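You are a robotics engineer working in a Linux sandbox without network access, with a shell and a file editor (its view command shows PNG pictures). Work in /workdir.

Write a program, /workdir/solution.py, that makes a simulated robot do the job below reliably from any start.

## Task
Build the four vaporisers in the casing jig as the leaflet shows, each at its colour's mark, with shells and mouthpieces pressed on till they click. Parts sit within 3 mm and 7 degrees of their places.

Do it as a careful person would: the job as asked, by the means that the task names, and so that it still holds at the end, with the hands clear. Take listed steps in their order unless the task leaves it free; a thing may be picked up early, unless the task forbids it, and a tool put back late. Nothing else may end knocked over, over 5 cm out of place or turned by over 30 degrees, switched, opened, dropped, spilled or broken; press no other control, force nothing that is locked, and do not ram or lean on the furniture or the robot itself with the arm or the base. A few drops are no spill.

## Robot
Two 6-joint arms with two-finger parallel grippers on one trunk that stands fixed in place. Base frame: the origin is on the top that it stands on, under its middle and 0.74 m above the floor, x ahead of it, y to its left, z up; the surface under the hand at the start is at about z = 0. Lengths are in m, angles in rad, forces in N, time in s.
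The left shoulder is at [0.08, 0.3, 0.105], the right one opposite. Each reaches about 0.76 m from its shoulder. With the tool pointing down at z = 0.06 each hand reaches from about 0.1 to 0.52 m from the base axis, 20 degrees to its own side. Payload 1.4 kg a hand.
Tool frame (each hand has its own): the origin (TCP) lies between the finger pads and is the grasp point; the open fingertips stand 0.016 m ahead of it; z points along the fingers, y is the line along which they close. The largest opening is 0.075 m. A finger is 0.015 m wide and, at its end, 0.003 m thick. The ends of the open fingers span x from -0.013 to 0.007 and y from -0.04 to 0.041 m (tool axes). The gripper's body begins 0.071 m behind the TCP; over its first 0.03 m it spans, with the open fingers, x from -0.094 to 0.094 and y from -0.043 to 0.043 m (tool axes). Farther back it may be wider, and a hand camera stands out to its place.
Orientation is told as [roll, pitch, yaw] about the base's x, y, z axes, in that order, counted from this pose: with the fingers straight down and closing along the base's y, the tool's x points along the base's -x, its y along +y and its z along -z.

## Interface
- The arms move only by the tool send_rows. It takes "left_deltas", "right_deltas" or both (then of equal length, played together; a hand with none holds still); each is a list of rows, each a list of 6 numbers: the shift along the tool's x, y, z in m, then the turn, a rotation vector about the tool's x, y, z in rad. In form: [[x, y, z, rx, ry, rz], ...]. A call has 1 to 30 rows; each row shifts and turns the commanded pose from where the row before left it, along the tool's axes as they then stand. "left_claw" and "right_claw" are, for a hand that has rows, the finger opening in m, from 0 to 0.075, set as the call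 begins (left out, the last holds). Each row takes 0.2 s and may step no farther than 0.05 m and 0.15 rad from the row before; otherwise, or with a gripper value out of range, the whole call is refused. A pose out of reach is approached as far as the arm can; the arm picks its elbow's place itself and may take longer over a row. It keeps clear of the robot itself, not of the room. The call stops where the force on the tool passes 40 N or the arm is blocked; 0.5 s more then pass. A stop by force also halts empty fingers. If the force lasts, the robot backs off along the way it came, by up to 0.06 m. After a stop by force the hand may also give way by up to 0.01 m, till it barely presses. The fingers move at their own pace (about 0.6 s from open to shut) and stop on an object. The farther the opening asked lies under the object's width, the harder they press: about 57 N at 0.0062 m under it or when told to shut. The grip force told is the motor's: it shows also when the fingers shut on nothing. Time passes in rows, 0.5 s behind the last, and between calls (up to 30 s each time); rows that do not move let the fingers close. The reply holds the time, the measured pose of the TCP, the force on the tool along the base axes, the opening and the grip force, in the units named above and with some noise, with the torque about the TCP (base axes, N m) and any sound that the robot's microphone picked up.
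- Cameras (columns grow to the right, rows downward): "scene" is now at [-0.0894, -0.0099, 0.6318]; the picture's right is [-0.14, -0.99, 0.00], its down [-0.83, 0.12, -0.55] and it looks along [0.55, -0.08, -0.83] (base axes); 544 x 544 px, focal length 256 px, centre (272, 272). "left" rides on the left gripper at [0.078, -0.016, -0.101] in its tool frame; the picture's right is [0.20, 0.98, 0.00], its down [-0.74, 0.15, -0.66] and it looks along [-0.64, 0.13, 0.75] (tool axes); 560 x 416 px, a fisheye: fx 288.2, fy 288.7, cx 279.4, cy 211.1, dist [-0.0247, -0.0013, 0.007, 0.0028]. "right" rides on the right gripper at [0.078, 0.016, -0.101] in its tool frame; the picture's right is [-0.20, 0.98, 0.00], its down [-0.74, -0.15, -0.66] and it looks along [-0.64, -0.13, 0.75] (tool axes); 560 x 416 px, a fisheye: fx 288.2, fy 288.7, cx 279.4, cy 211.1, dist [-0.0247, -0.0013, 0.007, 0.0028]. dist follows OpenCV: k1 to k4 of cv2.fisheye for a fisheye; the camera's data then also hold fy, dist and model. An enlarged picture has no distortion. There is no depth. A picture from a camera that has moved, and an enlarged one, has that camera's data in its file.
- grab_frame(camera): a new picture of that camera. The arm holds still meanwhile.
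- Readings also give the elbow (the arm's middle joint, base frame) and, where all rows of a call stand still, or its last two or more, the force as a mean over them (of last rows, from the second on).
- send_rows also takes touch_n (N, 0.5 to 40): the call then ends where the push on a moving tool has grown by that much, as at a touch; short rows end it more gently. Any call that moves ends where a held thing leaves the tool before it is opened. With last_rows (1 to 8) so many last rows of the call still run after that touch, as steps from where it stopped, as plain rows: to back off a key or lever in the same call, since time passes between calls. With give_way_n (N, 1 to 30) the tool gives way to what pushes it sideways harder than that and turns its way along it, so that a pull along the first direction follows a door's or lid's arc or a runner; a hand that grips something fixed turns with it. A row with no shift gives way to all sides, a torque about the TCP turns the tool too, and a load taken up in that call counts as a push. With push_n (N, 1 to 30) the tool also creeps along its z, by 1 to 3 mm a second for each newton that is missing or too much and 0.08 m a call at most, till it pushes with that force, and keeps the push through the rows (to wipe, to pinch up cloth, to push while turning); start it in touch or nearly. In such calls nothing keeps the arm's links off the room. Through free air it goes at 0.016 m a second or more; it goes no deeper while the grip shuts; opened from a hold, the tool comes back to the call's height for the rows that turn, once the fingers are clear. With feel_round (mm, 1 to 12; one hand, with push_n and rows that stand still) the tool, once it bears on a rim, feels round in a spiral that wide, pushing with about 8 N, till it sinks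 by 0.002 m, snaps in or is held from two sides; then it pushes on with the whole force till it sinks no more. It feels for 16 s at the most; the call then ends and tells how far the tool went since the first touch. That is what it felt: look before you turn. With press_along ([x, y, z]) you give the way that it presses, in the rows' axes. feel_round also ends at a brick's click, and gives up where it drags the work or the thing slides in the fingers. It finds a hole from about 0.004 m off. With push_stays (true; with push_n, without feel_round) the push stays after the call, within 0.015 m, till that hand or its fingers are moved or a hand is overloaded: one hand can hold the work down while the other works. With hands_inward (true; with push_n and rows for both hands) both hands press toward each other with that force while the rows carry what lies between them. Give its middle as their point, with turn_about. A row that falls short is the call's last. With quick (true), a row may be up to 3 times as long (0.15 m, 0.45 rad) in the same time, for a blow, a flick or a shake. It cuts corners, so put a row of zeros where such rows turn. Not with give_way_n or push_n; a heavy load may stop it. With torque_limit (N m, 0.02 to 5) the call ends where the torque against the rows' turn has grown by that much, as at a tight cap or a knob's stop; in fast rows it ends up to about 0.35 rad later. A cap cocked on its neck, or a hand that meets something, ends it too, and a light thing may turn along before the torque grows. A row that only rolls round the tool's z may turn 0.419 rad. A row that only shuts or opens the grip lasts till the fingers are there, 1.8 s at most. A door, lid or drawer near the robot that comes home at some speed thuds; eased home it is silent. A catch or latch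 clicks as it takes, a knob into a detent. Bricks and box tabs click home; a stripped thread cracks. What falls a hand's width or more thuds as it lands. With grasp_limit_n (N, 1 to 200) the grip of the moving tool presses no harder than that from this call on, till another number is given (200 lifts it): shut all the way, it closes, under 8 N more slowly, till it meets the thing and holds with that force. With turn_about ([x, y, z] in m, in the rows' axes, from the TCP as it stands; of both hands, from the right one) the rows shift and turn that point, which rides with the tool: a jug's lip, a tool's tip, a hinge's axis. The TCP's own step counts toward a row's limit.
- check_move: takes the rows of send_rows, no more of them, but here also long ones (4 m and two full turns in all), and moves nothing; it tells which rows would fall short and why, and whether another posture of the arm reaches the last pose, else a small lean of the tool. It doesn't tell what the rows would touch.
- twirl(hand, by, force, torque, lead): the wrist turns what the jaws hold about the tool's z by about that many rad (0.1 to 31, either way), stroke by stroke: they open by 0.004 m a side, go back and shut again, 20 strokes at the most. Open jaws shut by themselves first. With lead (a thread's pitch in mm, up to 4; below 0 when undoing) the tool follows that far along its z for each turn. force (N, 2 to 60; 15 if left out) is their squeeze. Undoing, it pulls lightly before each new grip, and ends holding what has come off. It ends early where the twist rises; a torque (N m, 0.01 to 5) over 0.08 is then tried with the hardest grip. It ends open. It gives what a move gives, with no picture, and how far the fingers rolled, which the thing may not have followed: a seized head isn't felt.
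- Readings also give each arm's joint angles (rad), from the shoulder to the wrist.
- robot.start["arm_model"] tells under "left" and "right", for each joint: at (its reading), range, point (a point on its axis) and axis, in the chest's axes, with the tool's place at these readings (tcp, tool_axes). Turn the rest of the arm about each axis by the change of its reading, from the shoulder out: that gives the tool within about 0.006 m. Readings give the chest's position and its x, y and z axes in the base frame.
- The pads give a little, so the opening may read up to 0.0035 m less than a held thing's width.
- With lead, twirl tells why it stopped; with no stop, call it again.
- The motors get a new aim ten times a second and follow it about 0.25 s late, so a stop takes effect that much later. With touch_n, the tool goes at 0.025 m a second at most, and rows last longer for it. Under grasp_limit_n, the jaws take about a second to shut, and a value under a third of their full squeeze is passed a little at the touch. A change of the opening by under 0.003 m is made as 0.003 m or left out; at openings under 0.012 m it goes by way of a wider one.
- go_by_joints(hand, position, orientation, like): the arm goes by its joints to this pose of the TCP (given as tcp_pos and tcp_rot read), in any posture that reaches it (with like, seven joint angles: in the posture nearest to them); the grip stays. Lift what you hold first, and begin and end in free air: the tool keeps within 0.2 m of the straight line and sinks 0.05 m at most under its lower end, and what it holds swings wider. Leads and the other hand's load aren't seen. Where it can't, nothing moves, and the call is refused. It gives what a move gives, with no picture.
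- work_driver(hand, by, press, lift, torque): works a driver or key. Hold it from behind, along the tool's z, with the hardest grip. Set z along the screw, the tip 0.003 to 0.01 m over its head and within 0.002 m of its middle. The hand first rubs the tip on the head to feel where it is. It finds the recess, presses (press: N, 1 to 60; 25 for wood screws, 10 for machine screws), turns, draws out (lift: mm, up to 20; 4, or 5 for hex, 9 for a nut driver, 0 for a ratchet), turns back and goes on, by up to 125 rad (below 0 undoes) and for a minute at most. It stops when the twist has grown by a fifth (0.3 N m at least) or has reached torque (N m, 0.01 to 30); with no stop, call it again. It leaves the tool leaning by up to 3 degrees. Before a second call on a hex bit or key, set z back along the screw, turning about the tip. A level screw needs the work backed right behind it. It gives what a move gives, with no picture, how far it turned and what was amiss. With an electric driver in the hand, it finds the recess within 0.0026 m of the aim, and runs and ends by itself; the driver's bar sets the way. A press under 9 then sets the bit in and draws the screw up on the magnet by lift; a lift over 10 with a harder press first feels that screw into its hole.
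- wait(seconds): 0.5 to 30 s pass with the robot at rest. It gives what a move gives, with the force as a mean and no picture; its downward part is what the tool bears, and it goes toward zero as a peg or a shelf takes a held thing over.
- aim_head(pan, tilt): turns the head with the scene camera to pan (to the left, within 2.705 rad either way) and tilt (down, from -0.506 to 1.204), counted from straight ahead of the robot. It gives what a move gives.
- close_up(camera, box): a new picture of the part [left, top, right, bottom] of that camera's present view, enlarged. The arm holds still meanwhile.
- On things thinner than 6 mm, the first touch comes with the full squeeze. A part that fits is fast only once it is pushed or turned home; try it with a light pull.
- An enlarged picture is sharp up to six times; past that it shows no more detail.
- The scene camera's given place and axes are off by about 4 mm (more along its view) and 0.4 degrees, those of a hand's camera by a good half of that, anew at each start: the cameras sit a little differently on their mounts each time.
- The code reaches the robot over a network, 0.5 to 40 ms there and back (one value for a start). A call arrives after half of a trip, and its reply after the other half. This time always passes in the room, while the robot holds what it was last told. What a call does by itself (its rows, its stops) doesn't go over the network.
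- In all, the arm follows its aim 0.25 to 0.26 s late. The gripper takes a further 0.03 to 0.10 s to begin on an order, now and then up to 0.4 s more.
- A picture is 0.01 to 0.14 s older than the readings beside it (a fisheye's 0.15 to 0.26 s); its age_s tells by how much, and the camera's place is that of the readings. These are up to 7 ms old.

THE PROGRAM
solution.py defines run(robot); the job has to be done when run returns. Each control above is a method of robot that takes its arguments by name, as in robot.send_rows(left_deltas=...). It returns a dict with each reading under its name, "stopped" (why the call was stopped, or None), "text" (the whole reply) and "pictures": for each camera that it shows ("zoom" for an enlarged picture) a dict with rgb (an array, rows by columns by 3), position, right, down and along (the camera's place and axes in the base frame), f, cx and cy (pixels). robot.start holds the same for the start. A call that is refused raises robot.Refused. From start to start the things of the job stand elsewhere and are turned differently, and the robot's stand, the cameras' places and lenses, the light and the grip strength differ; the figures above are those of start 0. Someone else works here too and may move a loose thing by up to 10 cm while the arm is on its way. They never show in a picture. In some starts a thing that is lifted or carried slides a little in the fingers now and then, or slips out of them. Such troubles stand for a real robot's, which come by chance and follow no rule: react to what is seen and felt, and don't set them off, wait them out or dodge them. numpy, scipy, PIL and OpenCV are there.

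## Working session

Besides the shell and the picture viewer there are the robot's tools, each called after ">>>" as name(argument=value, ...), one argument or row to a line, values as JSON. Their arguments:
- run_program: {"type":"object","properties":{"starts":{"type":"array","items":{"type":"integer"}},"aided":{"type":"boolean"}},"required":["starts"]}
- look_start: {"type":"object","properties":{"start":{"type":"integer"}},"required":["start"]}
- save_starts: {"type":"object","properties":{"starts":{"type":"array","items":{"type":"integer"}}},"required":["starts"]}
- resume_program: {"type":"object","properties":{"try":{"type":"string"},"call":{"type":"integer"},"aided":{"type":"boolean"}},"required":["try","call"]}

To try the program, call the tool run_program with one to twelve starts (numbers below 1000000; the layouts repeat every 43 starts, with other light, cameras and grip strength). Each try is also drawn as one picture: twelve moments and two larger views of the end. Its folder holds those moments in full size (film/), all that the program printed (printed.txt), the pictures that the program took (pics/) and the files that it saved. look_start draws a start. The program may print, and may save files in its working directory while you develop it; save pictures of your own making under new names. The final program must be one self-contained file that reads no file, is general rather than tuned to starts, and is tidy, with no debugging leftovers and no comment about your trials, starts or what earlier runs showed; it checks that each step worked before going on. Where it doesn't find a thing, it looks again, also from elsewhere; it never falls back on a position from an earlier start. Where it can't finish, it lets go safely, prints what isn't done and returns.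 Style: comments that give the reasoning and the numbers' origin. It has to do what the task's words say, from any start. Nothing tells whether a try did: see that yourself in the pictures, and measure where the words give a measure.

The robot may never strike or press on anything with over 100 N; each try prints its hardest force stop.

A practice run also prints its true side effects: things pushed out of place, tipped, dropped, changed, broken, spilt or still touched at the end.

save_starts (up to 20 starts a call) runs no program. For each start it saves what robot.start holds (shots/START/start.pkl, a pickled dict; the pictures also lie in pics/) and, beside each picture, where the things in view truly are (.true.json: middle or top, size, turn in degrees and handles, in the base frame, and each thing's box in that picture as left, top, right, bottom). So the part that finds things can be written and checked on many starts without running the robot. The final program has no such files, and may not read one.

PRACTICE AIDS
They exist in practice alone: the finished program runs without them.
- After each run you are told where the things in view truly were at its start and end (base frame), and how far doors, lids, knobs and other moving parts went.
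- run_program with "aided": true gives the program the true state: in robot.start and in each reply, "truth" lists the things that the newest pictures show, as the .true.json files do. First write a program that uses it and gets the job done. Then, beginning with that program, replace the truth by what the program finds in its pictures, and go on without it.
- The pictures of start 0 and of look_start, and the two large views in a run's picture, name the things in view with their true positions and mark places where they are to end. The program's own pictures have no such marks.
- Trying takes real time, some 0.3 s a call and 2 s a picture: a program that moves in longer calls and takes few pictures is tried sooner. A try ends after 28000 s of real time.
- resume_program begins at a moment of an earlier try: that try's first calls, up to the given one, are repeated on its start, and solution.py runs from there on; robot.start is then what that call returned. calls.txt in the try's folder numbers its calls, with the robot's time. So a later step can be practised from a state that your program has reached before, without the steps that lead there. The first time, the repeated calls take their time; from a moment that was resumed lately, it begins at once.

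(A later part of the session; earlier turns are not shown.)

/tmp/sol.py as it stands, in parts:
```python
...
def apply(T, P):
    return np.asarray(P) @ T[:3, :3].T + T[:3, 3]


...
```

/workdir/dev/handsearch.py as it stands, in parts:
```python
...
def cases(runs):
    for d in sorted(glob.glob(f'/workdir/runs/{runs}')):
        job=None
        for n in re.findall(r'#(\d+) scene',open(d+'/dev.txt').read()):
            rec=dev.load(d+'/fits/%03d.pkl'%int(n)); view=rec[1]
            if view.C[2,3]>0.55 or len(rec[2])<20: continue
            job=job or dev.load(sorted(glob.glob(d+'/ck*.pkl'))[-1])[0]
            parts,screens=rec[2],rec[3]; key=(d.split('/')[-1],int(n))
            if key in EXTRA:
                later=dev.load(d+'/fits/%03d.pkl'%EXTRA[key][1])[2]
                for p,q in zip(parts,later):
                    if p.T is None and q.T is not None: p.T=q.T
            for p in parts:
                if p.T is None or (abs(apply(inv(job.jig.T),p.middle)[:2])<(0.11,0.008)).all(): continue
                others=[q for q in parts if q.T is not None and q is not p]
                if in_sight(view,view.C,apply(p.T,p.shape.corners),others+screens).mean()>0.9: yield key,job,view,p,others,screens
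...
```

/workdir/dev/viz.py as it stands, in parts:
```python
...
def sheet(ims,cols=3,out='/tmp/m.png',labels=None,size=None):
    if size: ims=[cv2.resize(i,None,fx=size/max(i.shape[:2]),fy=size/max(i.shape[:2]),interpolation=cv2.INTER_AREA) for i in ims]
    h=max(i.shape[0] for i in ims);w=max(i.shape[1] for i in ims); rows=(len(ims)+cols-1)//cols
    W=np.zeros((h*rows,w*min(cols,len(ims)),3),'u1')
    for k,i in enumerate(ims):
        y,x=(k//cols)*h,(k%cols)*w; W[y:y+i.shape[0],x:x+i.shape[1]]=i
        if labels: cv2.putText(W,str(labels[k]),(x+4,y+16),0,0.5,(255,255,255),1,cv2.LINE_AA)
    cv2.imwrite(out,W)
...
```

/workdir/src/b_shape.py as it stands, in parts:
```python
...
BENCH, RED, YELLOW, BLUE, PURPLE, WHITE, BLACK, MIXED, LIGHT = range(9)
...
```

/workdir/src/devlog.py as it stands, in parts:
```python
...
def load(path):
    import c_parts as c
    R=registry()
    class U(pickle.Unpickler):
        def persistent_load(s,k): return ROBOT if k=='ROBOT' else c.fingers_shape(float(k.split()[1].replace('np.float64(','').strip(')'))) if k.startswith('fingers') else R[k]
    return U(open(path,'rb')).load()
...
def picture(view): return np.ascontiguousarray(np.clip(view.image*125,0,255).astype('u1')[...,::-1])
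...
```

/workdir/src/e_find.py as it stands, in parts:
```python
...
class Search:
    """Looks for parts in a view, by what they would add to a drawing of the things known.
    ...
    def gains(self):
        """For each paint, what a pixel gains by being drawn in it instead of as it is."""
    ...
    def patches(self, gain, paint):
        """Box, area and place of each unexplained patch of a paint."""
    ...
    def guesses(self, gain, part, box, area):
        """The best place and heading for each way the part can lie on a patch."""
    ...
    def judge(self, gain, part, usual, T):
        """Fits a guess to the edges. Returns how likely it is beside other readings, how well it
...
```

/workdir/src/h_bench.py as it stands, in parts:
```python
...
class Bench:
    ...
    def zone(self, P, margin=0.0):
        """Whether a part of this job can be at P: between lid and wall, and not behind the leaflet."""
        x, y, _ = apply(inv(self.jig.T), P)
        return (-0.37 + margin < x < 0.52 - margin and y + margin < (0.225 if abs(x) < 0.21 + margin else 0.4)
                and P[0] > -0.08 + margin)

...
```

View /tmp/m.png

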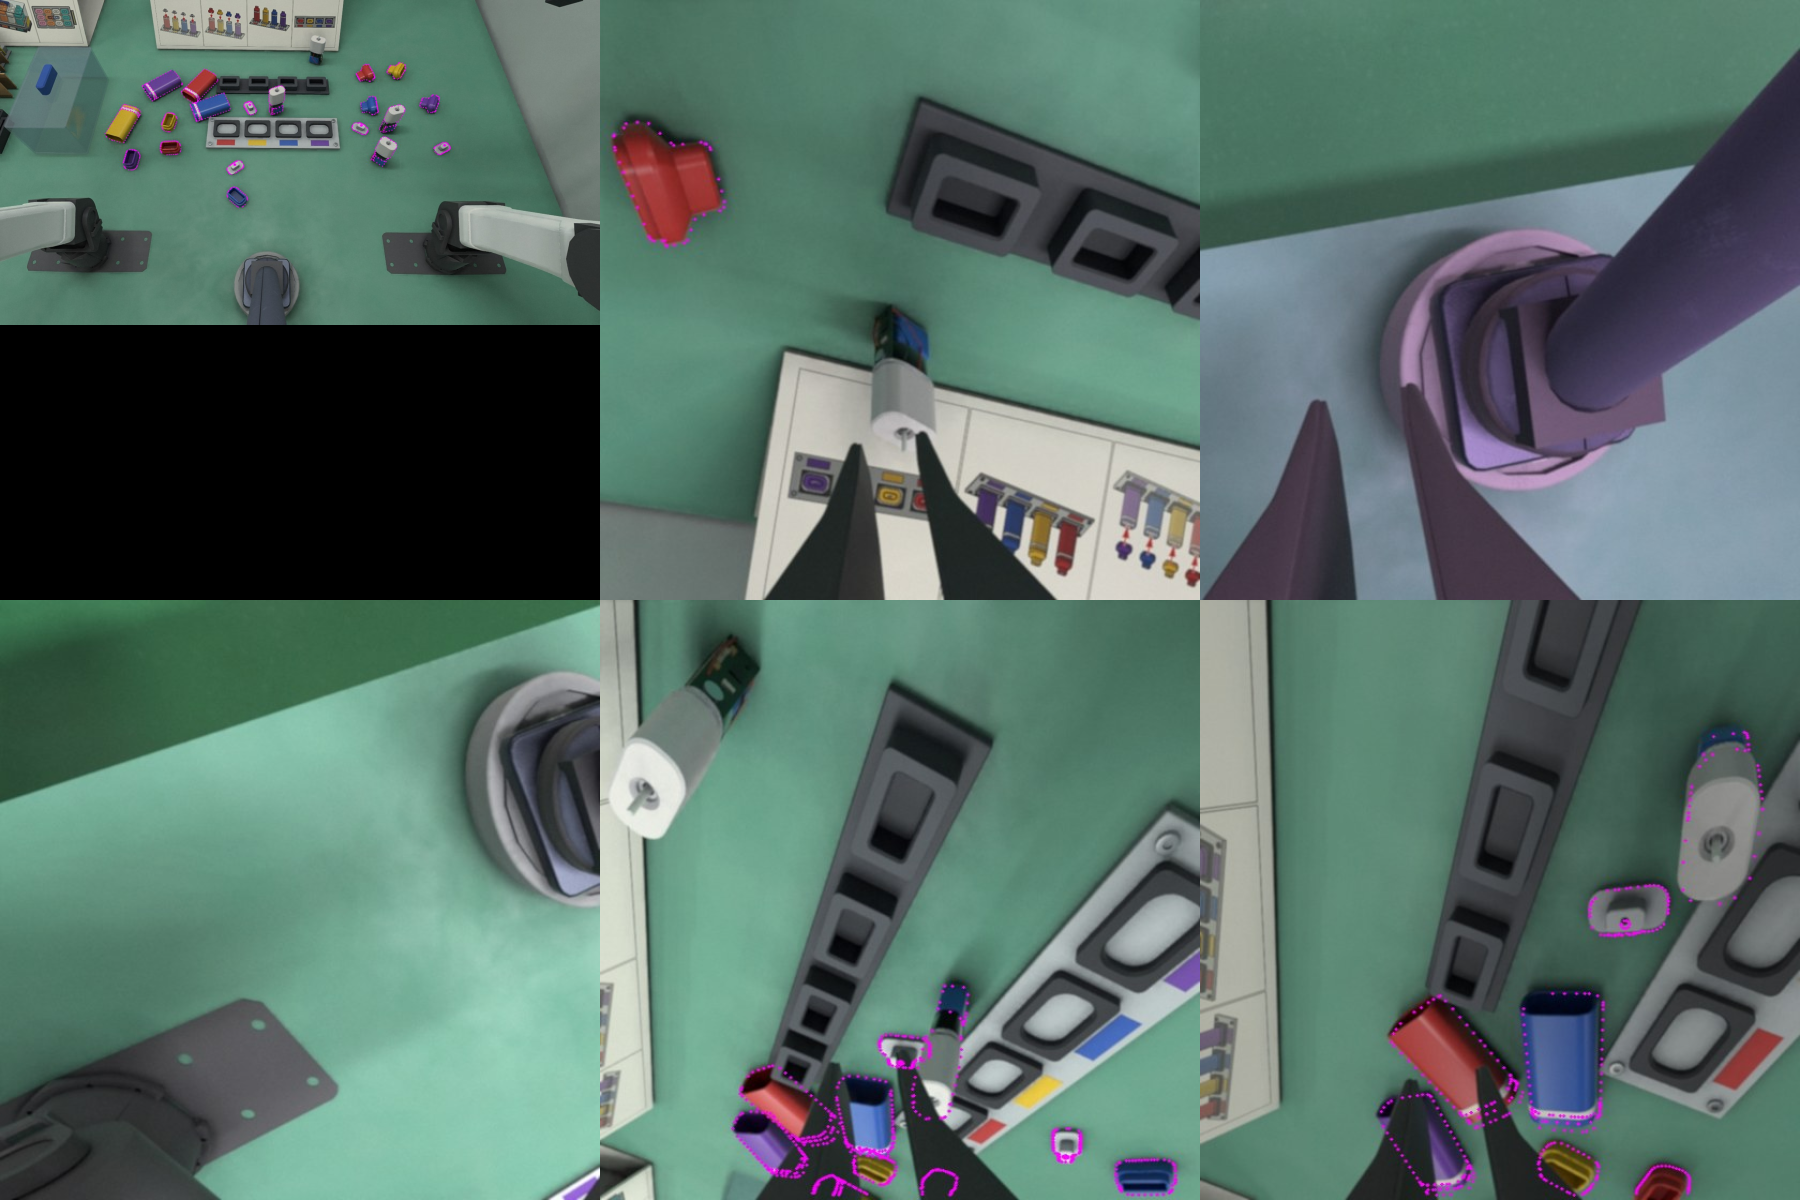

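```bash
cd /workdir && for d in runs/0{17,18,19,2}*_start*; do [ -f $d/dev.txt ] && echo "$d $(grep -m1 ' rack ' $d/dev.txt | cut -c10- | sed 's/\(0\.[0-9][0-9]\)[0-9]*/\1/') $(grep -m1 ' leaflet ' $d/dev.txt | cut -c10- | sed 's/\(0\.[0-9][0-9]\)[0-9]*/\1/') $(grep -m1 ' lid ' $d/dev.txt | cut -c10-| sed 's/\(0\.[0-9][0-9]\)[0-9]*/\1/')"; done | sort -t't' -k3 | cut -c1-220 | grep rack
```

```text
runs/018_start0  rack 0.88 (0.4 -0.1 -0.2)mm (-0.0 -0.0 -0.1)deg  leaflet 1.0 (4.5 15.2 -0.2)mm (0.0 0.0 -0.7)deg  lid 0.99 (0.1 0.0 -0.0)mm (0.0 -0.0 -0.0)deg
runs/018_start1  rack 0.87 (0.6 0.0 -0.1)mm (-0.0 -0.0 -0.0)deg  leaflet 0.95 (4.0 0.0 0.0)mm (0.0 -0.0 -0.0)deg  lid 0.99 (1.0 1.7 0.1)mm (0.0 -0.0 -0.1)deg
runs/022_start10  rack 0.88 (11.0 -19.1 -0.0)mm (-0.0 -0.0 4.5)deg  leaflet 0.97 (3.4 0.5 -0.0)mm (-0.0 -0.0 -0.2)deg  lid 1.0 (0.7 1.9 0.0)mm (0.0 -0.0 -0.1)deg
runs/022_start11  rack 0.92 (0.3 0.0 -0.1)mm (-0.0 -0.0 -0.0)deg  leaflet 1.0 (5.5 4.5 -0.3)mm (-0.0 0.0 0.1)deg  lid 0.96 (0.7 1.7 0.1)mm (0.0 -0.0 -0.2)deg
runs/026_start11  rack 0.93 (0.2 0.0 -0.1)mm (-0.0 -0.0 -0.0)deg  leaflet 1.0 (5.4 4.6 -0.6)mm (-0.0 0.0 -0.0)deg  lid 0.96 (0.3 1.5 0.1)mm (0.0 -0.0 -0.2)deg
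runs/022_start12  rack 0.94 (0.5 -0.1 -0.1)mm (0.0 -0.0 0.0)deg  leaflet 1.0 (3.9 0.5 0.2)mm (0.0 -0.0 0.0)deg  lid 0.98 (1.2 3.1 0.0)mm (0.0 -0.0 0.1)deg
runs/022_start13  rack 0.91 (0.5 -0.3 -0.0)mm (-0.0 -0.0 0.0)deg  leaflet 1.0 (3.5 -1.5 0.2)mm (-0.0 -0.0 0.0)deg  lid 0.99 (0.9 0.9 0.1)mm (0.0 -0.0 1.0)deg
runs/022_start14  rack 0.93 (0.3 0.1 -0.1)mm (0.0 -0.0 -0.0)deg  leaflet 1.0 (3.1 1.0 -0.2)mm (-0.0 0.0 -0.1)deg  lid 0.99 (0.9 2.9 0.0)mm (0.0 -0.0 0.1)deg
runs/022_start15  rack 0.90 (0.3 0.1 -0.1)mm (0.0 -0.0 -0.0)deg  leaflet 1.0 (7.0 21.7 -0.5)mm (-0.0 0.0 0.0)deg  lid 0.96 (0.7 2.6 0.0)mm (0.0 -0.0 0.0)deg
runs/028_start16  rack 0.88 (0.2 0.1 -0.2)mm (0.0 -0.0 -0.0)deg  leaflet 0.95 (7.5 59.3 -0.3)mm (-0.0 0.0 -0.4)deg  lid 0.99 (1.2 1.3 0.0)mm (0.0 -0.0 0.2)deg
runs/019_start17  rack 0.94 (0.5 -0.6 -0.2)mm (-0.0 0.0 0.0)deg  leaflet 0.94 (5.2 5.8 0.2)mm (0.0 -0.0 0.6)deg  lid 0.98 (0.2 -4.5 0.1)mm (-0.0 -0.0 -0.4)deg
runs/019_start18  rack 0.91 (0.4 -0.5 -0.2)mm (-0.0 -0.0 -0.1)deg  leaflet 0.96 (2.7 -3.8 0.5)mm (0.0 -0.0 0.1)deg  lid 0.99 (0.8 -5.7 -0.0)mm (0.0 -0.0 0.1)deg
runs/018_start2  rack 0.92 (1.0 0.1 0.0)mm (0.0 -0.0 0.1)deg  leaflet 0.95 (4.5 0.4 0.6)mm (0.0 -0.0 0.1)deg  lid 0.96 (0.5 2.3 0.1)mm (0.0 -0.0 -0.0)deg
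runs/018_start3  rack 0.84 (0.4 -0.2 -0.1)mm (-0.0 -0.0 -0.1)deg  leaflet 1.0 (-2.2 18.6 -0.1)mm (0.0 -0.0 -1.1)deg  lid 0.99 (0.3 -2.7 0.1)mm (-0.0 -0.0 -0.0)deg
runs/021_start4  rack 0.92 (0.5 -0.1 -0.1)mm (0.0 -0.0 -0.0)deg  leaflet 0.85 (3.7 -0.1 -0.1)mm (0.0 0.0 -0.0)deg  lid 1.0 (1.1 1.7 0.1)mm (0.0 -0.0 -0.1)deg
runs/019_start4  rack 0.93 (0.5 0.0 -0.1)mm (0.0 -0.0 0.0)deg  leaflet 0.84 (3.8 0.1 -0.3)mm (0.0 0.0 0.0)deg  lid 1.0 (0.6 1.4 0.0)mm (0.0 -0.0 -0.1)deg
runs/021_start5  rack 0.82 (0.8 -0.6 -0.0)mm (-0.0 -0.0 -0.1)deg  leaflet 0.98 (4.7 -3.1 0.4)mm (-0.1 -0.0 0.0)deg  lid 0.99 (-0.3 -3.1 0.1)mm (0.0 -0.0 0.0)deg
runs/021_start6  rack 0.94 (0.4 -0.0 -0.1)mm (-0.0 -0.0 -0.1)deg  leaflet 1.0 (3.3 0.2 -0.2)mm (-0.0 -0.0 0.0)deg  lid 0.99 (0.1 2.2 0.1)mm (0.0 -0.0 -0.2)deg
runs/021_start7  rack 0.93 (0.3 0.2 -0.1)mm (0.0 -0.0 0.0)deg  leaflet 1.0 (2.2 -7.7 0.1)mm (-0.0 -0.0 0.0)deg  lid 0.98 (0.7 3.3 0.1)mm (0.0 -0.0 0.1)deg
runs/021_start8  rack 0.93 (0.6 -0.2 -0.1)mm (-0.0 -0.0 -0.0)deg  leaflet 1.0 (-10.3 -41.7 0.1)mm (-0.0 -0.0 -3.0)deg  lid 0.99 (0.7 0.8 -0.0)mm (0.0 -0.0 0.0)deg
runs/021_start9  rack 0.94 (0.7 -0.3 -0.1)mm (-0.0 -0.0 -0.0)deg  leaflet 0.95 (3.9 -1.0 0.2)mm (0.0 -0.0 0.1)deg  lid 0.99 (0.5 0.0 -0.0)mm (0.0 -0.0 0.0)deg
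runs/019_start9  rack 0.94 (0.7 -0.3 -0.1)mm (-0.0 -0.0 -0.1)deg  leaflet 0.95 (4.0 -1.0 0.1)mm (-0.0 -0.0 0.1)deg  lid 0.99 (0.8 0.4 -0.0)mm (0.0 -0.0 0.0)deg
```

```bash
cd /workdir && cat > /tmp/t1.py <<'E'
import sys; sys.path[:0]=['/workdir/src','/workdir/dev']
import devlog as dev
from j_job import *
job=dev.load('/workdir/runs/028_start16/ck0067.pkl')[0]
print(job.jig.T)
for t in job.furniture: print(t.name, t.T[:3,3], apply(inv(job.jig.T),t.T[:3,3]))
print(apply(inv(job.jig.T),np.array([0.49,-0.106,0.04])), job.zone((0.49,-0.106,0.04)))
E
python3 /tmp/t1.py; ls shots 2>/dev/null | tr '\n' ' '
```

```text
[[-0.01  1.    0.    0.3 ]
 [-1.   -0.01  0.   -0.01]
 [ 0.    0.    1.    0.  ]
 [ 0.    0.    0.    1.  ]]
jig [ 0.3  -0.01  0.  ] [-0.  0.  0.]
rack [ 0.41 -0.01 -0.  ] [-0.    0.11 -0.  ]
leaflet [ 0.53  0.05 -0.  ] [-0.06  0.23 -0.  ]
lid [0.35 0.41 0.  ] [-0.42  0.05  0.  ]
wall [ 0.3  -0.58  0.  ] [0.57 0.   0.  ]
wall [ 0.76 -0.01  0.  ] [0.   0.46 0.  ]
wall [0.49 0.69 0.  ] [-0.7   0.18  0.  ]
[0.1  0.19 0.04] True
0 1 10 11 12 13 14 15 16 17 18 19 2 3 4 5 6 7 8 9 
```

```bash
cd /workdir && export OMP_NUM_THREADS=1 OPENBLAS_NUM_THREADS=1; cat > dev/whynot.py <<'E'
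"""whynot.py RUNDIR CK n [x y]: why the search does not find the missing parts in scene dump n"""
import sys; sys.path[:0]=['/workdir/src','/workdir/dev']
import devlog as dev
from j_job import *
d='/workdir/runs/'+sys.argv[1]
job=dev.load(d+'/'+sys.argv[2])[0]
ims=[]
for n in sys.argv[3].split(','):
    _,view,parts,screens=dev.load(d+'/fits/%03d.pkl'%int(n))
    missing=[p for p in parts if p.T is None]
    dist=0.75 if view.C[2,3]>0.55 else 0.25
    S=Search(view,job.furniture[:3]+job.base[1:],screens,job.zone,dist); S.parts=[p for p in parts if p.T is not None]
    gain=S.gains()
    print('view',n,[p.name for p in missing])
    for part in {p.kind:p for p in missing}.values():
      for paint in {part.paint}|({BLUE} if part.kind is CORE else set()):
        for box,area,P in S.patches(gain,paint):
            try: G=sorted(S.guesses(gain,part,box,area,paint),key=lambda g:-g[0])
            except TypeError:
                if paint!=part.paint: print(' blue patch',box,area,P); continue
                G=sorted(S.guesses(gain,part,box,area),key=lambda g:-g[0])
            print(' patch',paint,[int(b) for b in box],area,(P*1e3).round())
            for g in G[:4]:
                S.last=None; r=S.judge(gain,*g[1:]); print('    guess %.0f tilt %.0f'%(g[0],np.degrees(np.arccos(g[3][2,2]))),(g[3][:3,3]*1e3).round(),'-> %.2f %.2f'%r[:2],S.last,(r[2][:3,3]*1e3).round())
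    im=np.clip(np.stack([gain[...,BLUE],gain[...,WHITE],gain[...,BLACK]],-1)*127+128,0,255).astype('u1')
    ims+=[im,dev.picture(view)]
from viz import sheet
sheet(ims,2,size=800)
E
python3 dev/whynot.py 028_start16 ck0067.pkl 3,18,21; sed -n 1,110p src/d_view.py
```

```text
view 3 ['core']
 blue patch (np.int32(420), np.int32(76), np.int32(13), np.int32(9)) 78 [ 0.48 -0.1   0.02]
 patch 5 [425, 69, 13, 5] 54 [ 503. -114.   15.]
    guess 44 tilt 86 [475. -98.  13.] -> -inf 0.00 None [475. -98.  13.]
    guess 32 tilt 86 [480. -98.  13.] -> -inf 0.00 None [480. -98.  13.]
 patch 5 [335, 429, 16, 11] 129 [-50.  25.  15.]
    guess 212 tilt 86 [-62. -39.  13.] -> -inf 0.00 None [-62. -39.  13.]
    guess 210 tilt 86 [-62. -39.  13.] -> -inf 0.00 None [-62. -39.  13.]
    guess 172 tilt 0 [-55.  14.   0.] -> 7.36 1.03 [0.59 0.   0.15 1.03] [-55.  14.   0.]
    guess 172 tilt 0 [-55.  14.   0.] -> 7.36 1.03 [0.59 0.   0.15 1.03] [-55.  14.   0.]
 patch 5 [353, 432, 34, 8] 161 [-52. -10.  15.]
    guess 194 tilt 67 [-64.  44.  12.] -> -inf 0.00 None [-64.  44.  12.]
    guess 182 tilt 86 [-62.  45.  13.] -> -inf 0.00 None [-62.  45.  13.]
    guess 168 tilt 67 [-63.  44.  10.] -> -inf 0.00 None [-63.  44.  10.]
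    guess 157 tilt 86 [-62.  44.  13.] -> -inf 0.00 None [-62.  44.  13.]
view 18 ['core']
 blue patch (np.int32(137), np.int32(148), np.int32(16), np.int32(18)) 143 [ 0.48 -0.11  0.02]
 patch 5 [224, 99, 44, 22] 279 [406. -42.  15.]
    guess -554 tilt 86 [415. -94.  13.] -> -inf 0.00 None [415. -94.  13.]
    guess -606 tilt 86 [415. -94.  13.] -> -inf 0.00 None [415. -94.  13.]
    guess -654 tilt 67 [392. -98.  10.] -> -inf 0.00 None [392. -98.  10.]
    guess -975 tilt 67 [390. -86.  12.] -> -inf 0.00 None [390. -86.  12.]
 patch 5 [128, 167, 27, 13] 194 [ 503. -103.   15.]
    guess 224 tilt 86 [ 476. -112.    7.] -> -inf 0.00 None [ 476. -112.    7.]
    guess 160 tilt 86 [ 476. -112.    7.] -> -inf 0.00 None [ 476. -112.    7.]
    guess 118 tilt 69 [ 470. -105.    6.] -> -inf 0.00 None [ 470. -105.    6.]
    guess 117 tilt 86 [ 479. -120.   13.] -> -inf 0.00 None [ 479. -120.   13.]
view 21 ['core']
 patch 5 [74, 47, 36, 46] 500 [415. -99.  15.]
    guess 87 tilt 69 [414. -53.   6.] -> -inf 0.00 None [414. -53.   6.]
    guess 83 tilt 69 [414. -53.   6.] -> -inf 0.00 None [414. -53.   6.]
    guess 31 tilt 0 [ 415. -124.    0.] -> -inf 0.00 None [ 415. -124.    0.]
    guess 29 tilt 86 [424. -42.  13.] -> -inf 0.00 None [424. -42.  13.]
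 patch 5 [63, 92, 15, 20] 114 [428. -35.  15.]
    guess 10 tilt 86 [425. -98.  13.] -> -inf 0.00 None [425. -98.  13.]
    guess 5 tilt 67 [ 424. -108.   12.] -> -inf 0.00 None [ 424. -108.   12.]
    guess -2 tilt 67 [ 424. -107.   10.] -> -inf 0.00 None [ 424. -107.   10.]
    guess -5 tilt 69 [413.   7.   6.] -> -inf 0.00 None [413.   7.   6.]
 patch 5 [78, 98, 12, 21] 104 [403. -35.  15.]
    guess 1 tilt 86 [405. -97.  13.] -> -inf 0.00 None [405. -97.  13.]
    guess -12 tilt 69 [418.   7.   6.] -> -inf 0.00 None [418.   7.   6.]
    guess -17 tilt 69 [418.   7.   6.] -> -inf 0.00 None [418.   7.   6.]
    guess -17 tilt 67 [ 407. -107.   12.] -> -inf 0.00 None [ 407. -107.   12.]
 patch 5 [57, 120, 9, 13] 69 [429.  27.  15.]
    guess -5 tilt 86 [425.  97.  13.] -> -inf 0.00 None [425.  97.  13.]
    guess -7 tilt 86 [425. 100.  13.] -> -inf 0.00 None [425. 100.  13.]
    guess -15 tilt 69 [428.  62.   6.] -> -inf 0.00 None [428.  62.   6.]
    guess -17 tilt 67 [425. -54.  12.] -> -inf 0.00 None [425. -54.  12.]
 patch 5 [70, 125, 9, 14] 69 [402.  26.  15.]
    guess -17 tilt 69 [403.  63.   6.] -> -inf 0.00 None [403.  63.   6.]
    guess -18 tilt 86 [408.  97.  13.] -> -inf 0.00 None [408.  97.  13.]
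    guess -21 tilt 67 [407. -54.  12.] -> -inf 0.00 None [407. -54.  12.]
    guess -25 tilt 86 [408.  97.  13.] -> -inf 0.00 None [408.  97.  13.]
 patch 5 [54, 140, 4, 9] 27 [427.  91.  15.]
    guess -18 tilt 86 [426.  18.  13.] -> -inf 0.00 None [426.  18.  13.]
    guess -34 tilt 86 [427.  15.  13.] -> -inf 0.00 None [427.  15.  13.]
 patch 5 [65, 144, 4, 6] 19 [403.  83.  15.]
from b_shape import *  # DEV


# ---------------------------------------------------------------------------
# Pictures, and the fit of a shape's pose to the edges in one.
# ---------------------------------------------------------------------------
BENCH_RGB = np.array([0.66, 1.0, 0.85])  # the green mat, in the light that makes white white


def white_balance(rgb, otherwise=np.full(3, 1 / 120)):
    """Gains that bring the mat in this picture to BENCH_RGB; each camera has its own cast."""
    x = rgb.reshape(-1, 3).astype(float)
    r, g, b = x.T
    mat = (g > 1.2 * r) & (g > 1.02 * b) & (b > 1.05 * r) & (g > 40)
    return BENCH_RGB / np.median(x[mat], 0) if mat.mean() > 0.03 else otherwise


def paints_of(colour):
    """How much each balanced colour looks like each paint, from 0 to 1.

    Ratios of the channels hardly change in shade. As (log R/G, log B/G) the mat lies at
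    (-0.4, -0.15), red at (1.1, -0.1), yellow at (0.2, -1.3), blue at (-0.55, 0.6), purple
    at (0.45, 0.85) and greys at 0; the ramps lie about halfway between.
    """
    logs = np.log(np.maximum(colour, 0) + np.float32(0.04))
    a, b = logs[..., 0] - logs[..., 1], logs[..., 2] - logs[..., 1]
    light = logs.max(-1)
    red = ramp(a - np.abs(b), 0.15, 0.45)
    yellow = ramp(-b - np.maximum(a, 0), 0.3, 0.6)
    blue = np.minimum(ramp(b - 0.3 * a, 0.22, 0.5), ramp(-a, 0.0, 0.2))
    purple = np.minimum(np.minimum(ramp(b, 0.18, 0.42), ramp(a, -0.1, 0.1)), ramp(b - 0.5 * a, 0, 0.2))
    rest = np.maximum(1 - red - yellow - blue - purple, 0)
    bench = rest * ramp(-a, 0.16, 0.32) * ramp(light, -1.3, -0.95)
    grey = rest - bench
    return np.stack([bench, red, yellow, blue, purple, grey * ramp(light, -0.75, -0.4),
                     grey * ramp(-light, 0.1, 0.45), grey, light], -1)


def camera_pose(picture):
    u, _, v = np.linalg.svd(np.array([picture[k] for k in ("right", "down", "along")], float).T)
    return pose(u @ v, picture["position"])


class View:
    """A picture with its camera. `C` is the best guess of the camera's true pose."""

    def __init__(self, picture, gains, C=None):
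        self.image = picture["rgb"].astype(np.float32) * gains.astype(np.float32)
        self.size = np.array(self.image.shape[1::-1])
        self.f = np.array([picture["f"], picture.get("fy", picture["f"])])
        self.centre = np.array([picture["cx"], picture["cy"]]) - 0.5  # pixels count from their corner
        self.dist = picture.get("dist")
        self.C = camera_pose(picture) if C is None else C
        self.maps = {}
        self.made_of = picture, gains  # DEV

    def project(self, P):
        """Pixels of points given in the camera's frame."""
        P = np.asarray(P)
        if self.dist is None:
            return P[..., :2] / np.maximum(P[..., 2:], 1e-3) * self.f + self.centre
        r = np.linalg.norm(P[..., :2], axis=-1, keepdims=True) + 1e-12
        t = np.arctan2(r, P[..., 2:])
        t = t * np.polyval([*self.dist[::-1], 1], np.minimum(t, 1.2) ** 2)
        return P[..., :2] * t / r * self.f + self.centre

    def pixels(self, P):
        return self.project(apply(inv(self.C), P))

    def rays(self, uv):
        xy = (np.asarray(uv, float) - self.centre) / self.f
        if self.dist is not None:
            r = np.linalg.norm(xy, axis=-1, keepdims=True) + 1e-12
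            t = r
            for _ in range(3):
                t = r / np.polyval([*self.dist[::-1], 1], np.minimum(t, 1.2) ** 2)
            xy = xy * np.tan(np.minimum(t, 1.5)) / r
        return unit(np.concatenate([xy, np.ones_like(xy[..., :1])], -1))

    def on_plane(self, uv, z):
        d = self.rays(uv) @ self.C[:3, :3].T
        return self.C[:3, 3] + d * (z - self.C[2, 3]) / d[..., 2:]

    def inside(self, uv, margin=0):
        return ((uv >= margin) & (uv <= self.size - 1 - margin)).all(-1)

    def sample(self, uv):
        return cv2.remap(self.image, uv.astype(np.float32), None, cv2.INTER_LINEAR,
                         borderMode=cv2.BORDER_REPLICATE)

    def paint_map(self, step):
        """Paints of the picture shrunk `step` times."""
        if step not in self.maps:
            small = cv2.resize(self.image, None, fx=1 / step, fy=1 / step, interpolation=cv2.INTER_AREA)
            self.maps[step] = paints_of(small if step > 1 else cv2.GaussianBlur(small, (0, 0), 0.7))
        return self.maps[step]


class Outline:
    """The edge points of a shape at pose T (camera frame) that the picture should show.

    Two rays, just either side of each point, tell which paints meet there, and whether
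    one of the `others` (shape, pose) hides it. `key` is the paint whose map should step
    down along the normal where `sign` is 1, up where it is -1. With `plain`, any change of
    colour counts too, though less, and edges that no paint tells (`sign` 0) are taken in.
    """

    def __init__(self, view, shape, T, others=(), most=260, plain=False):
        eye = inv(T)[:3, 3]
        sight = unit(eye - shape.points)
```

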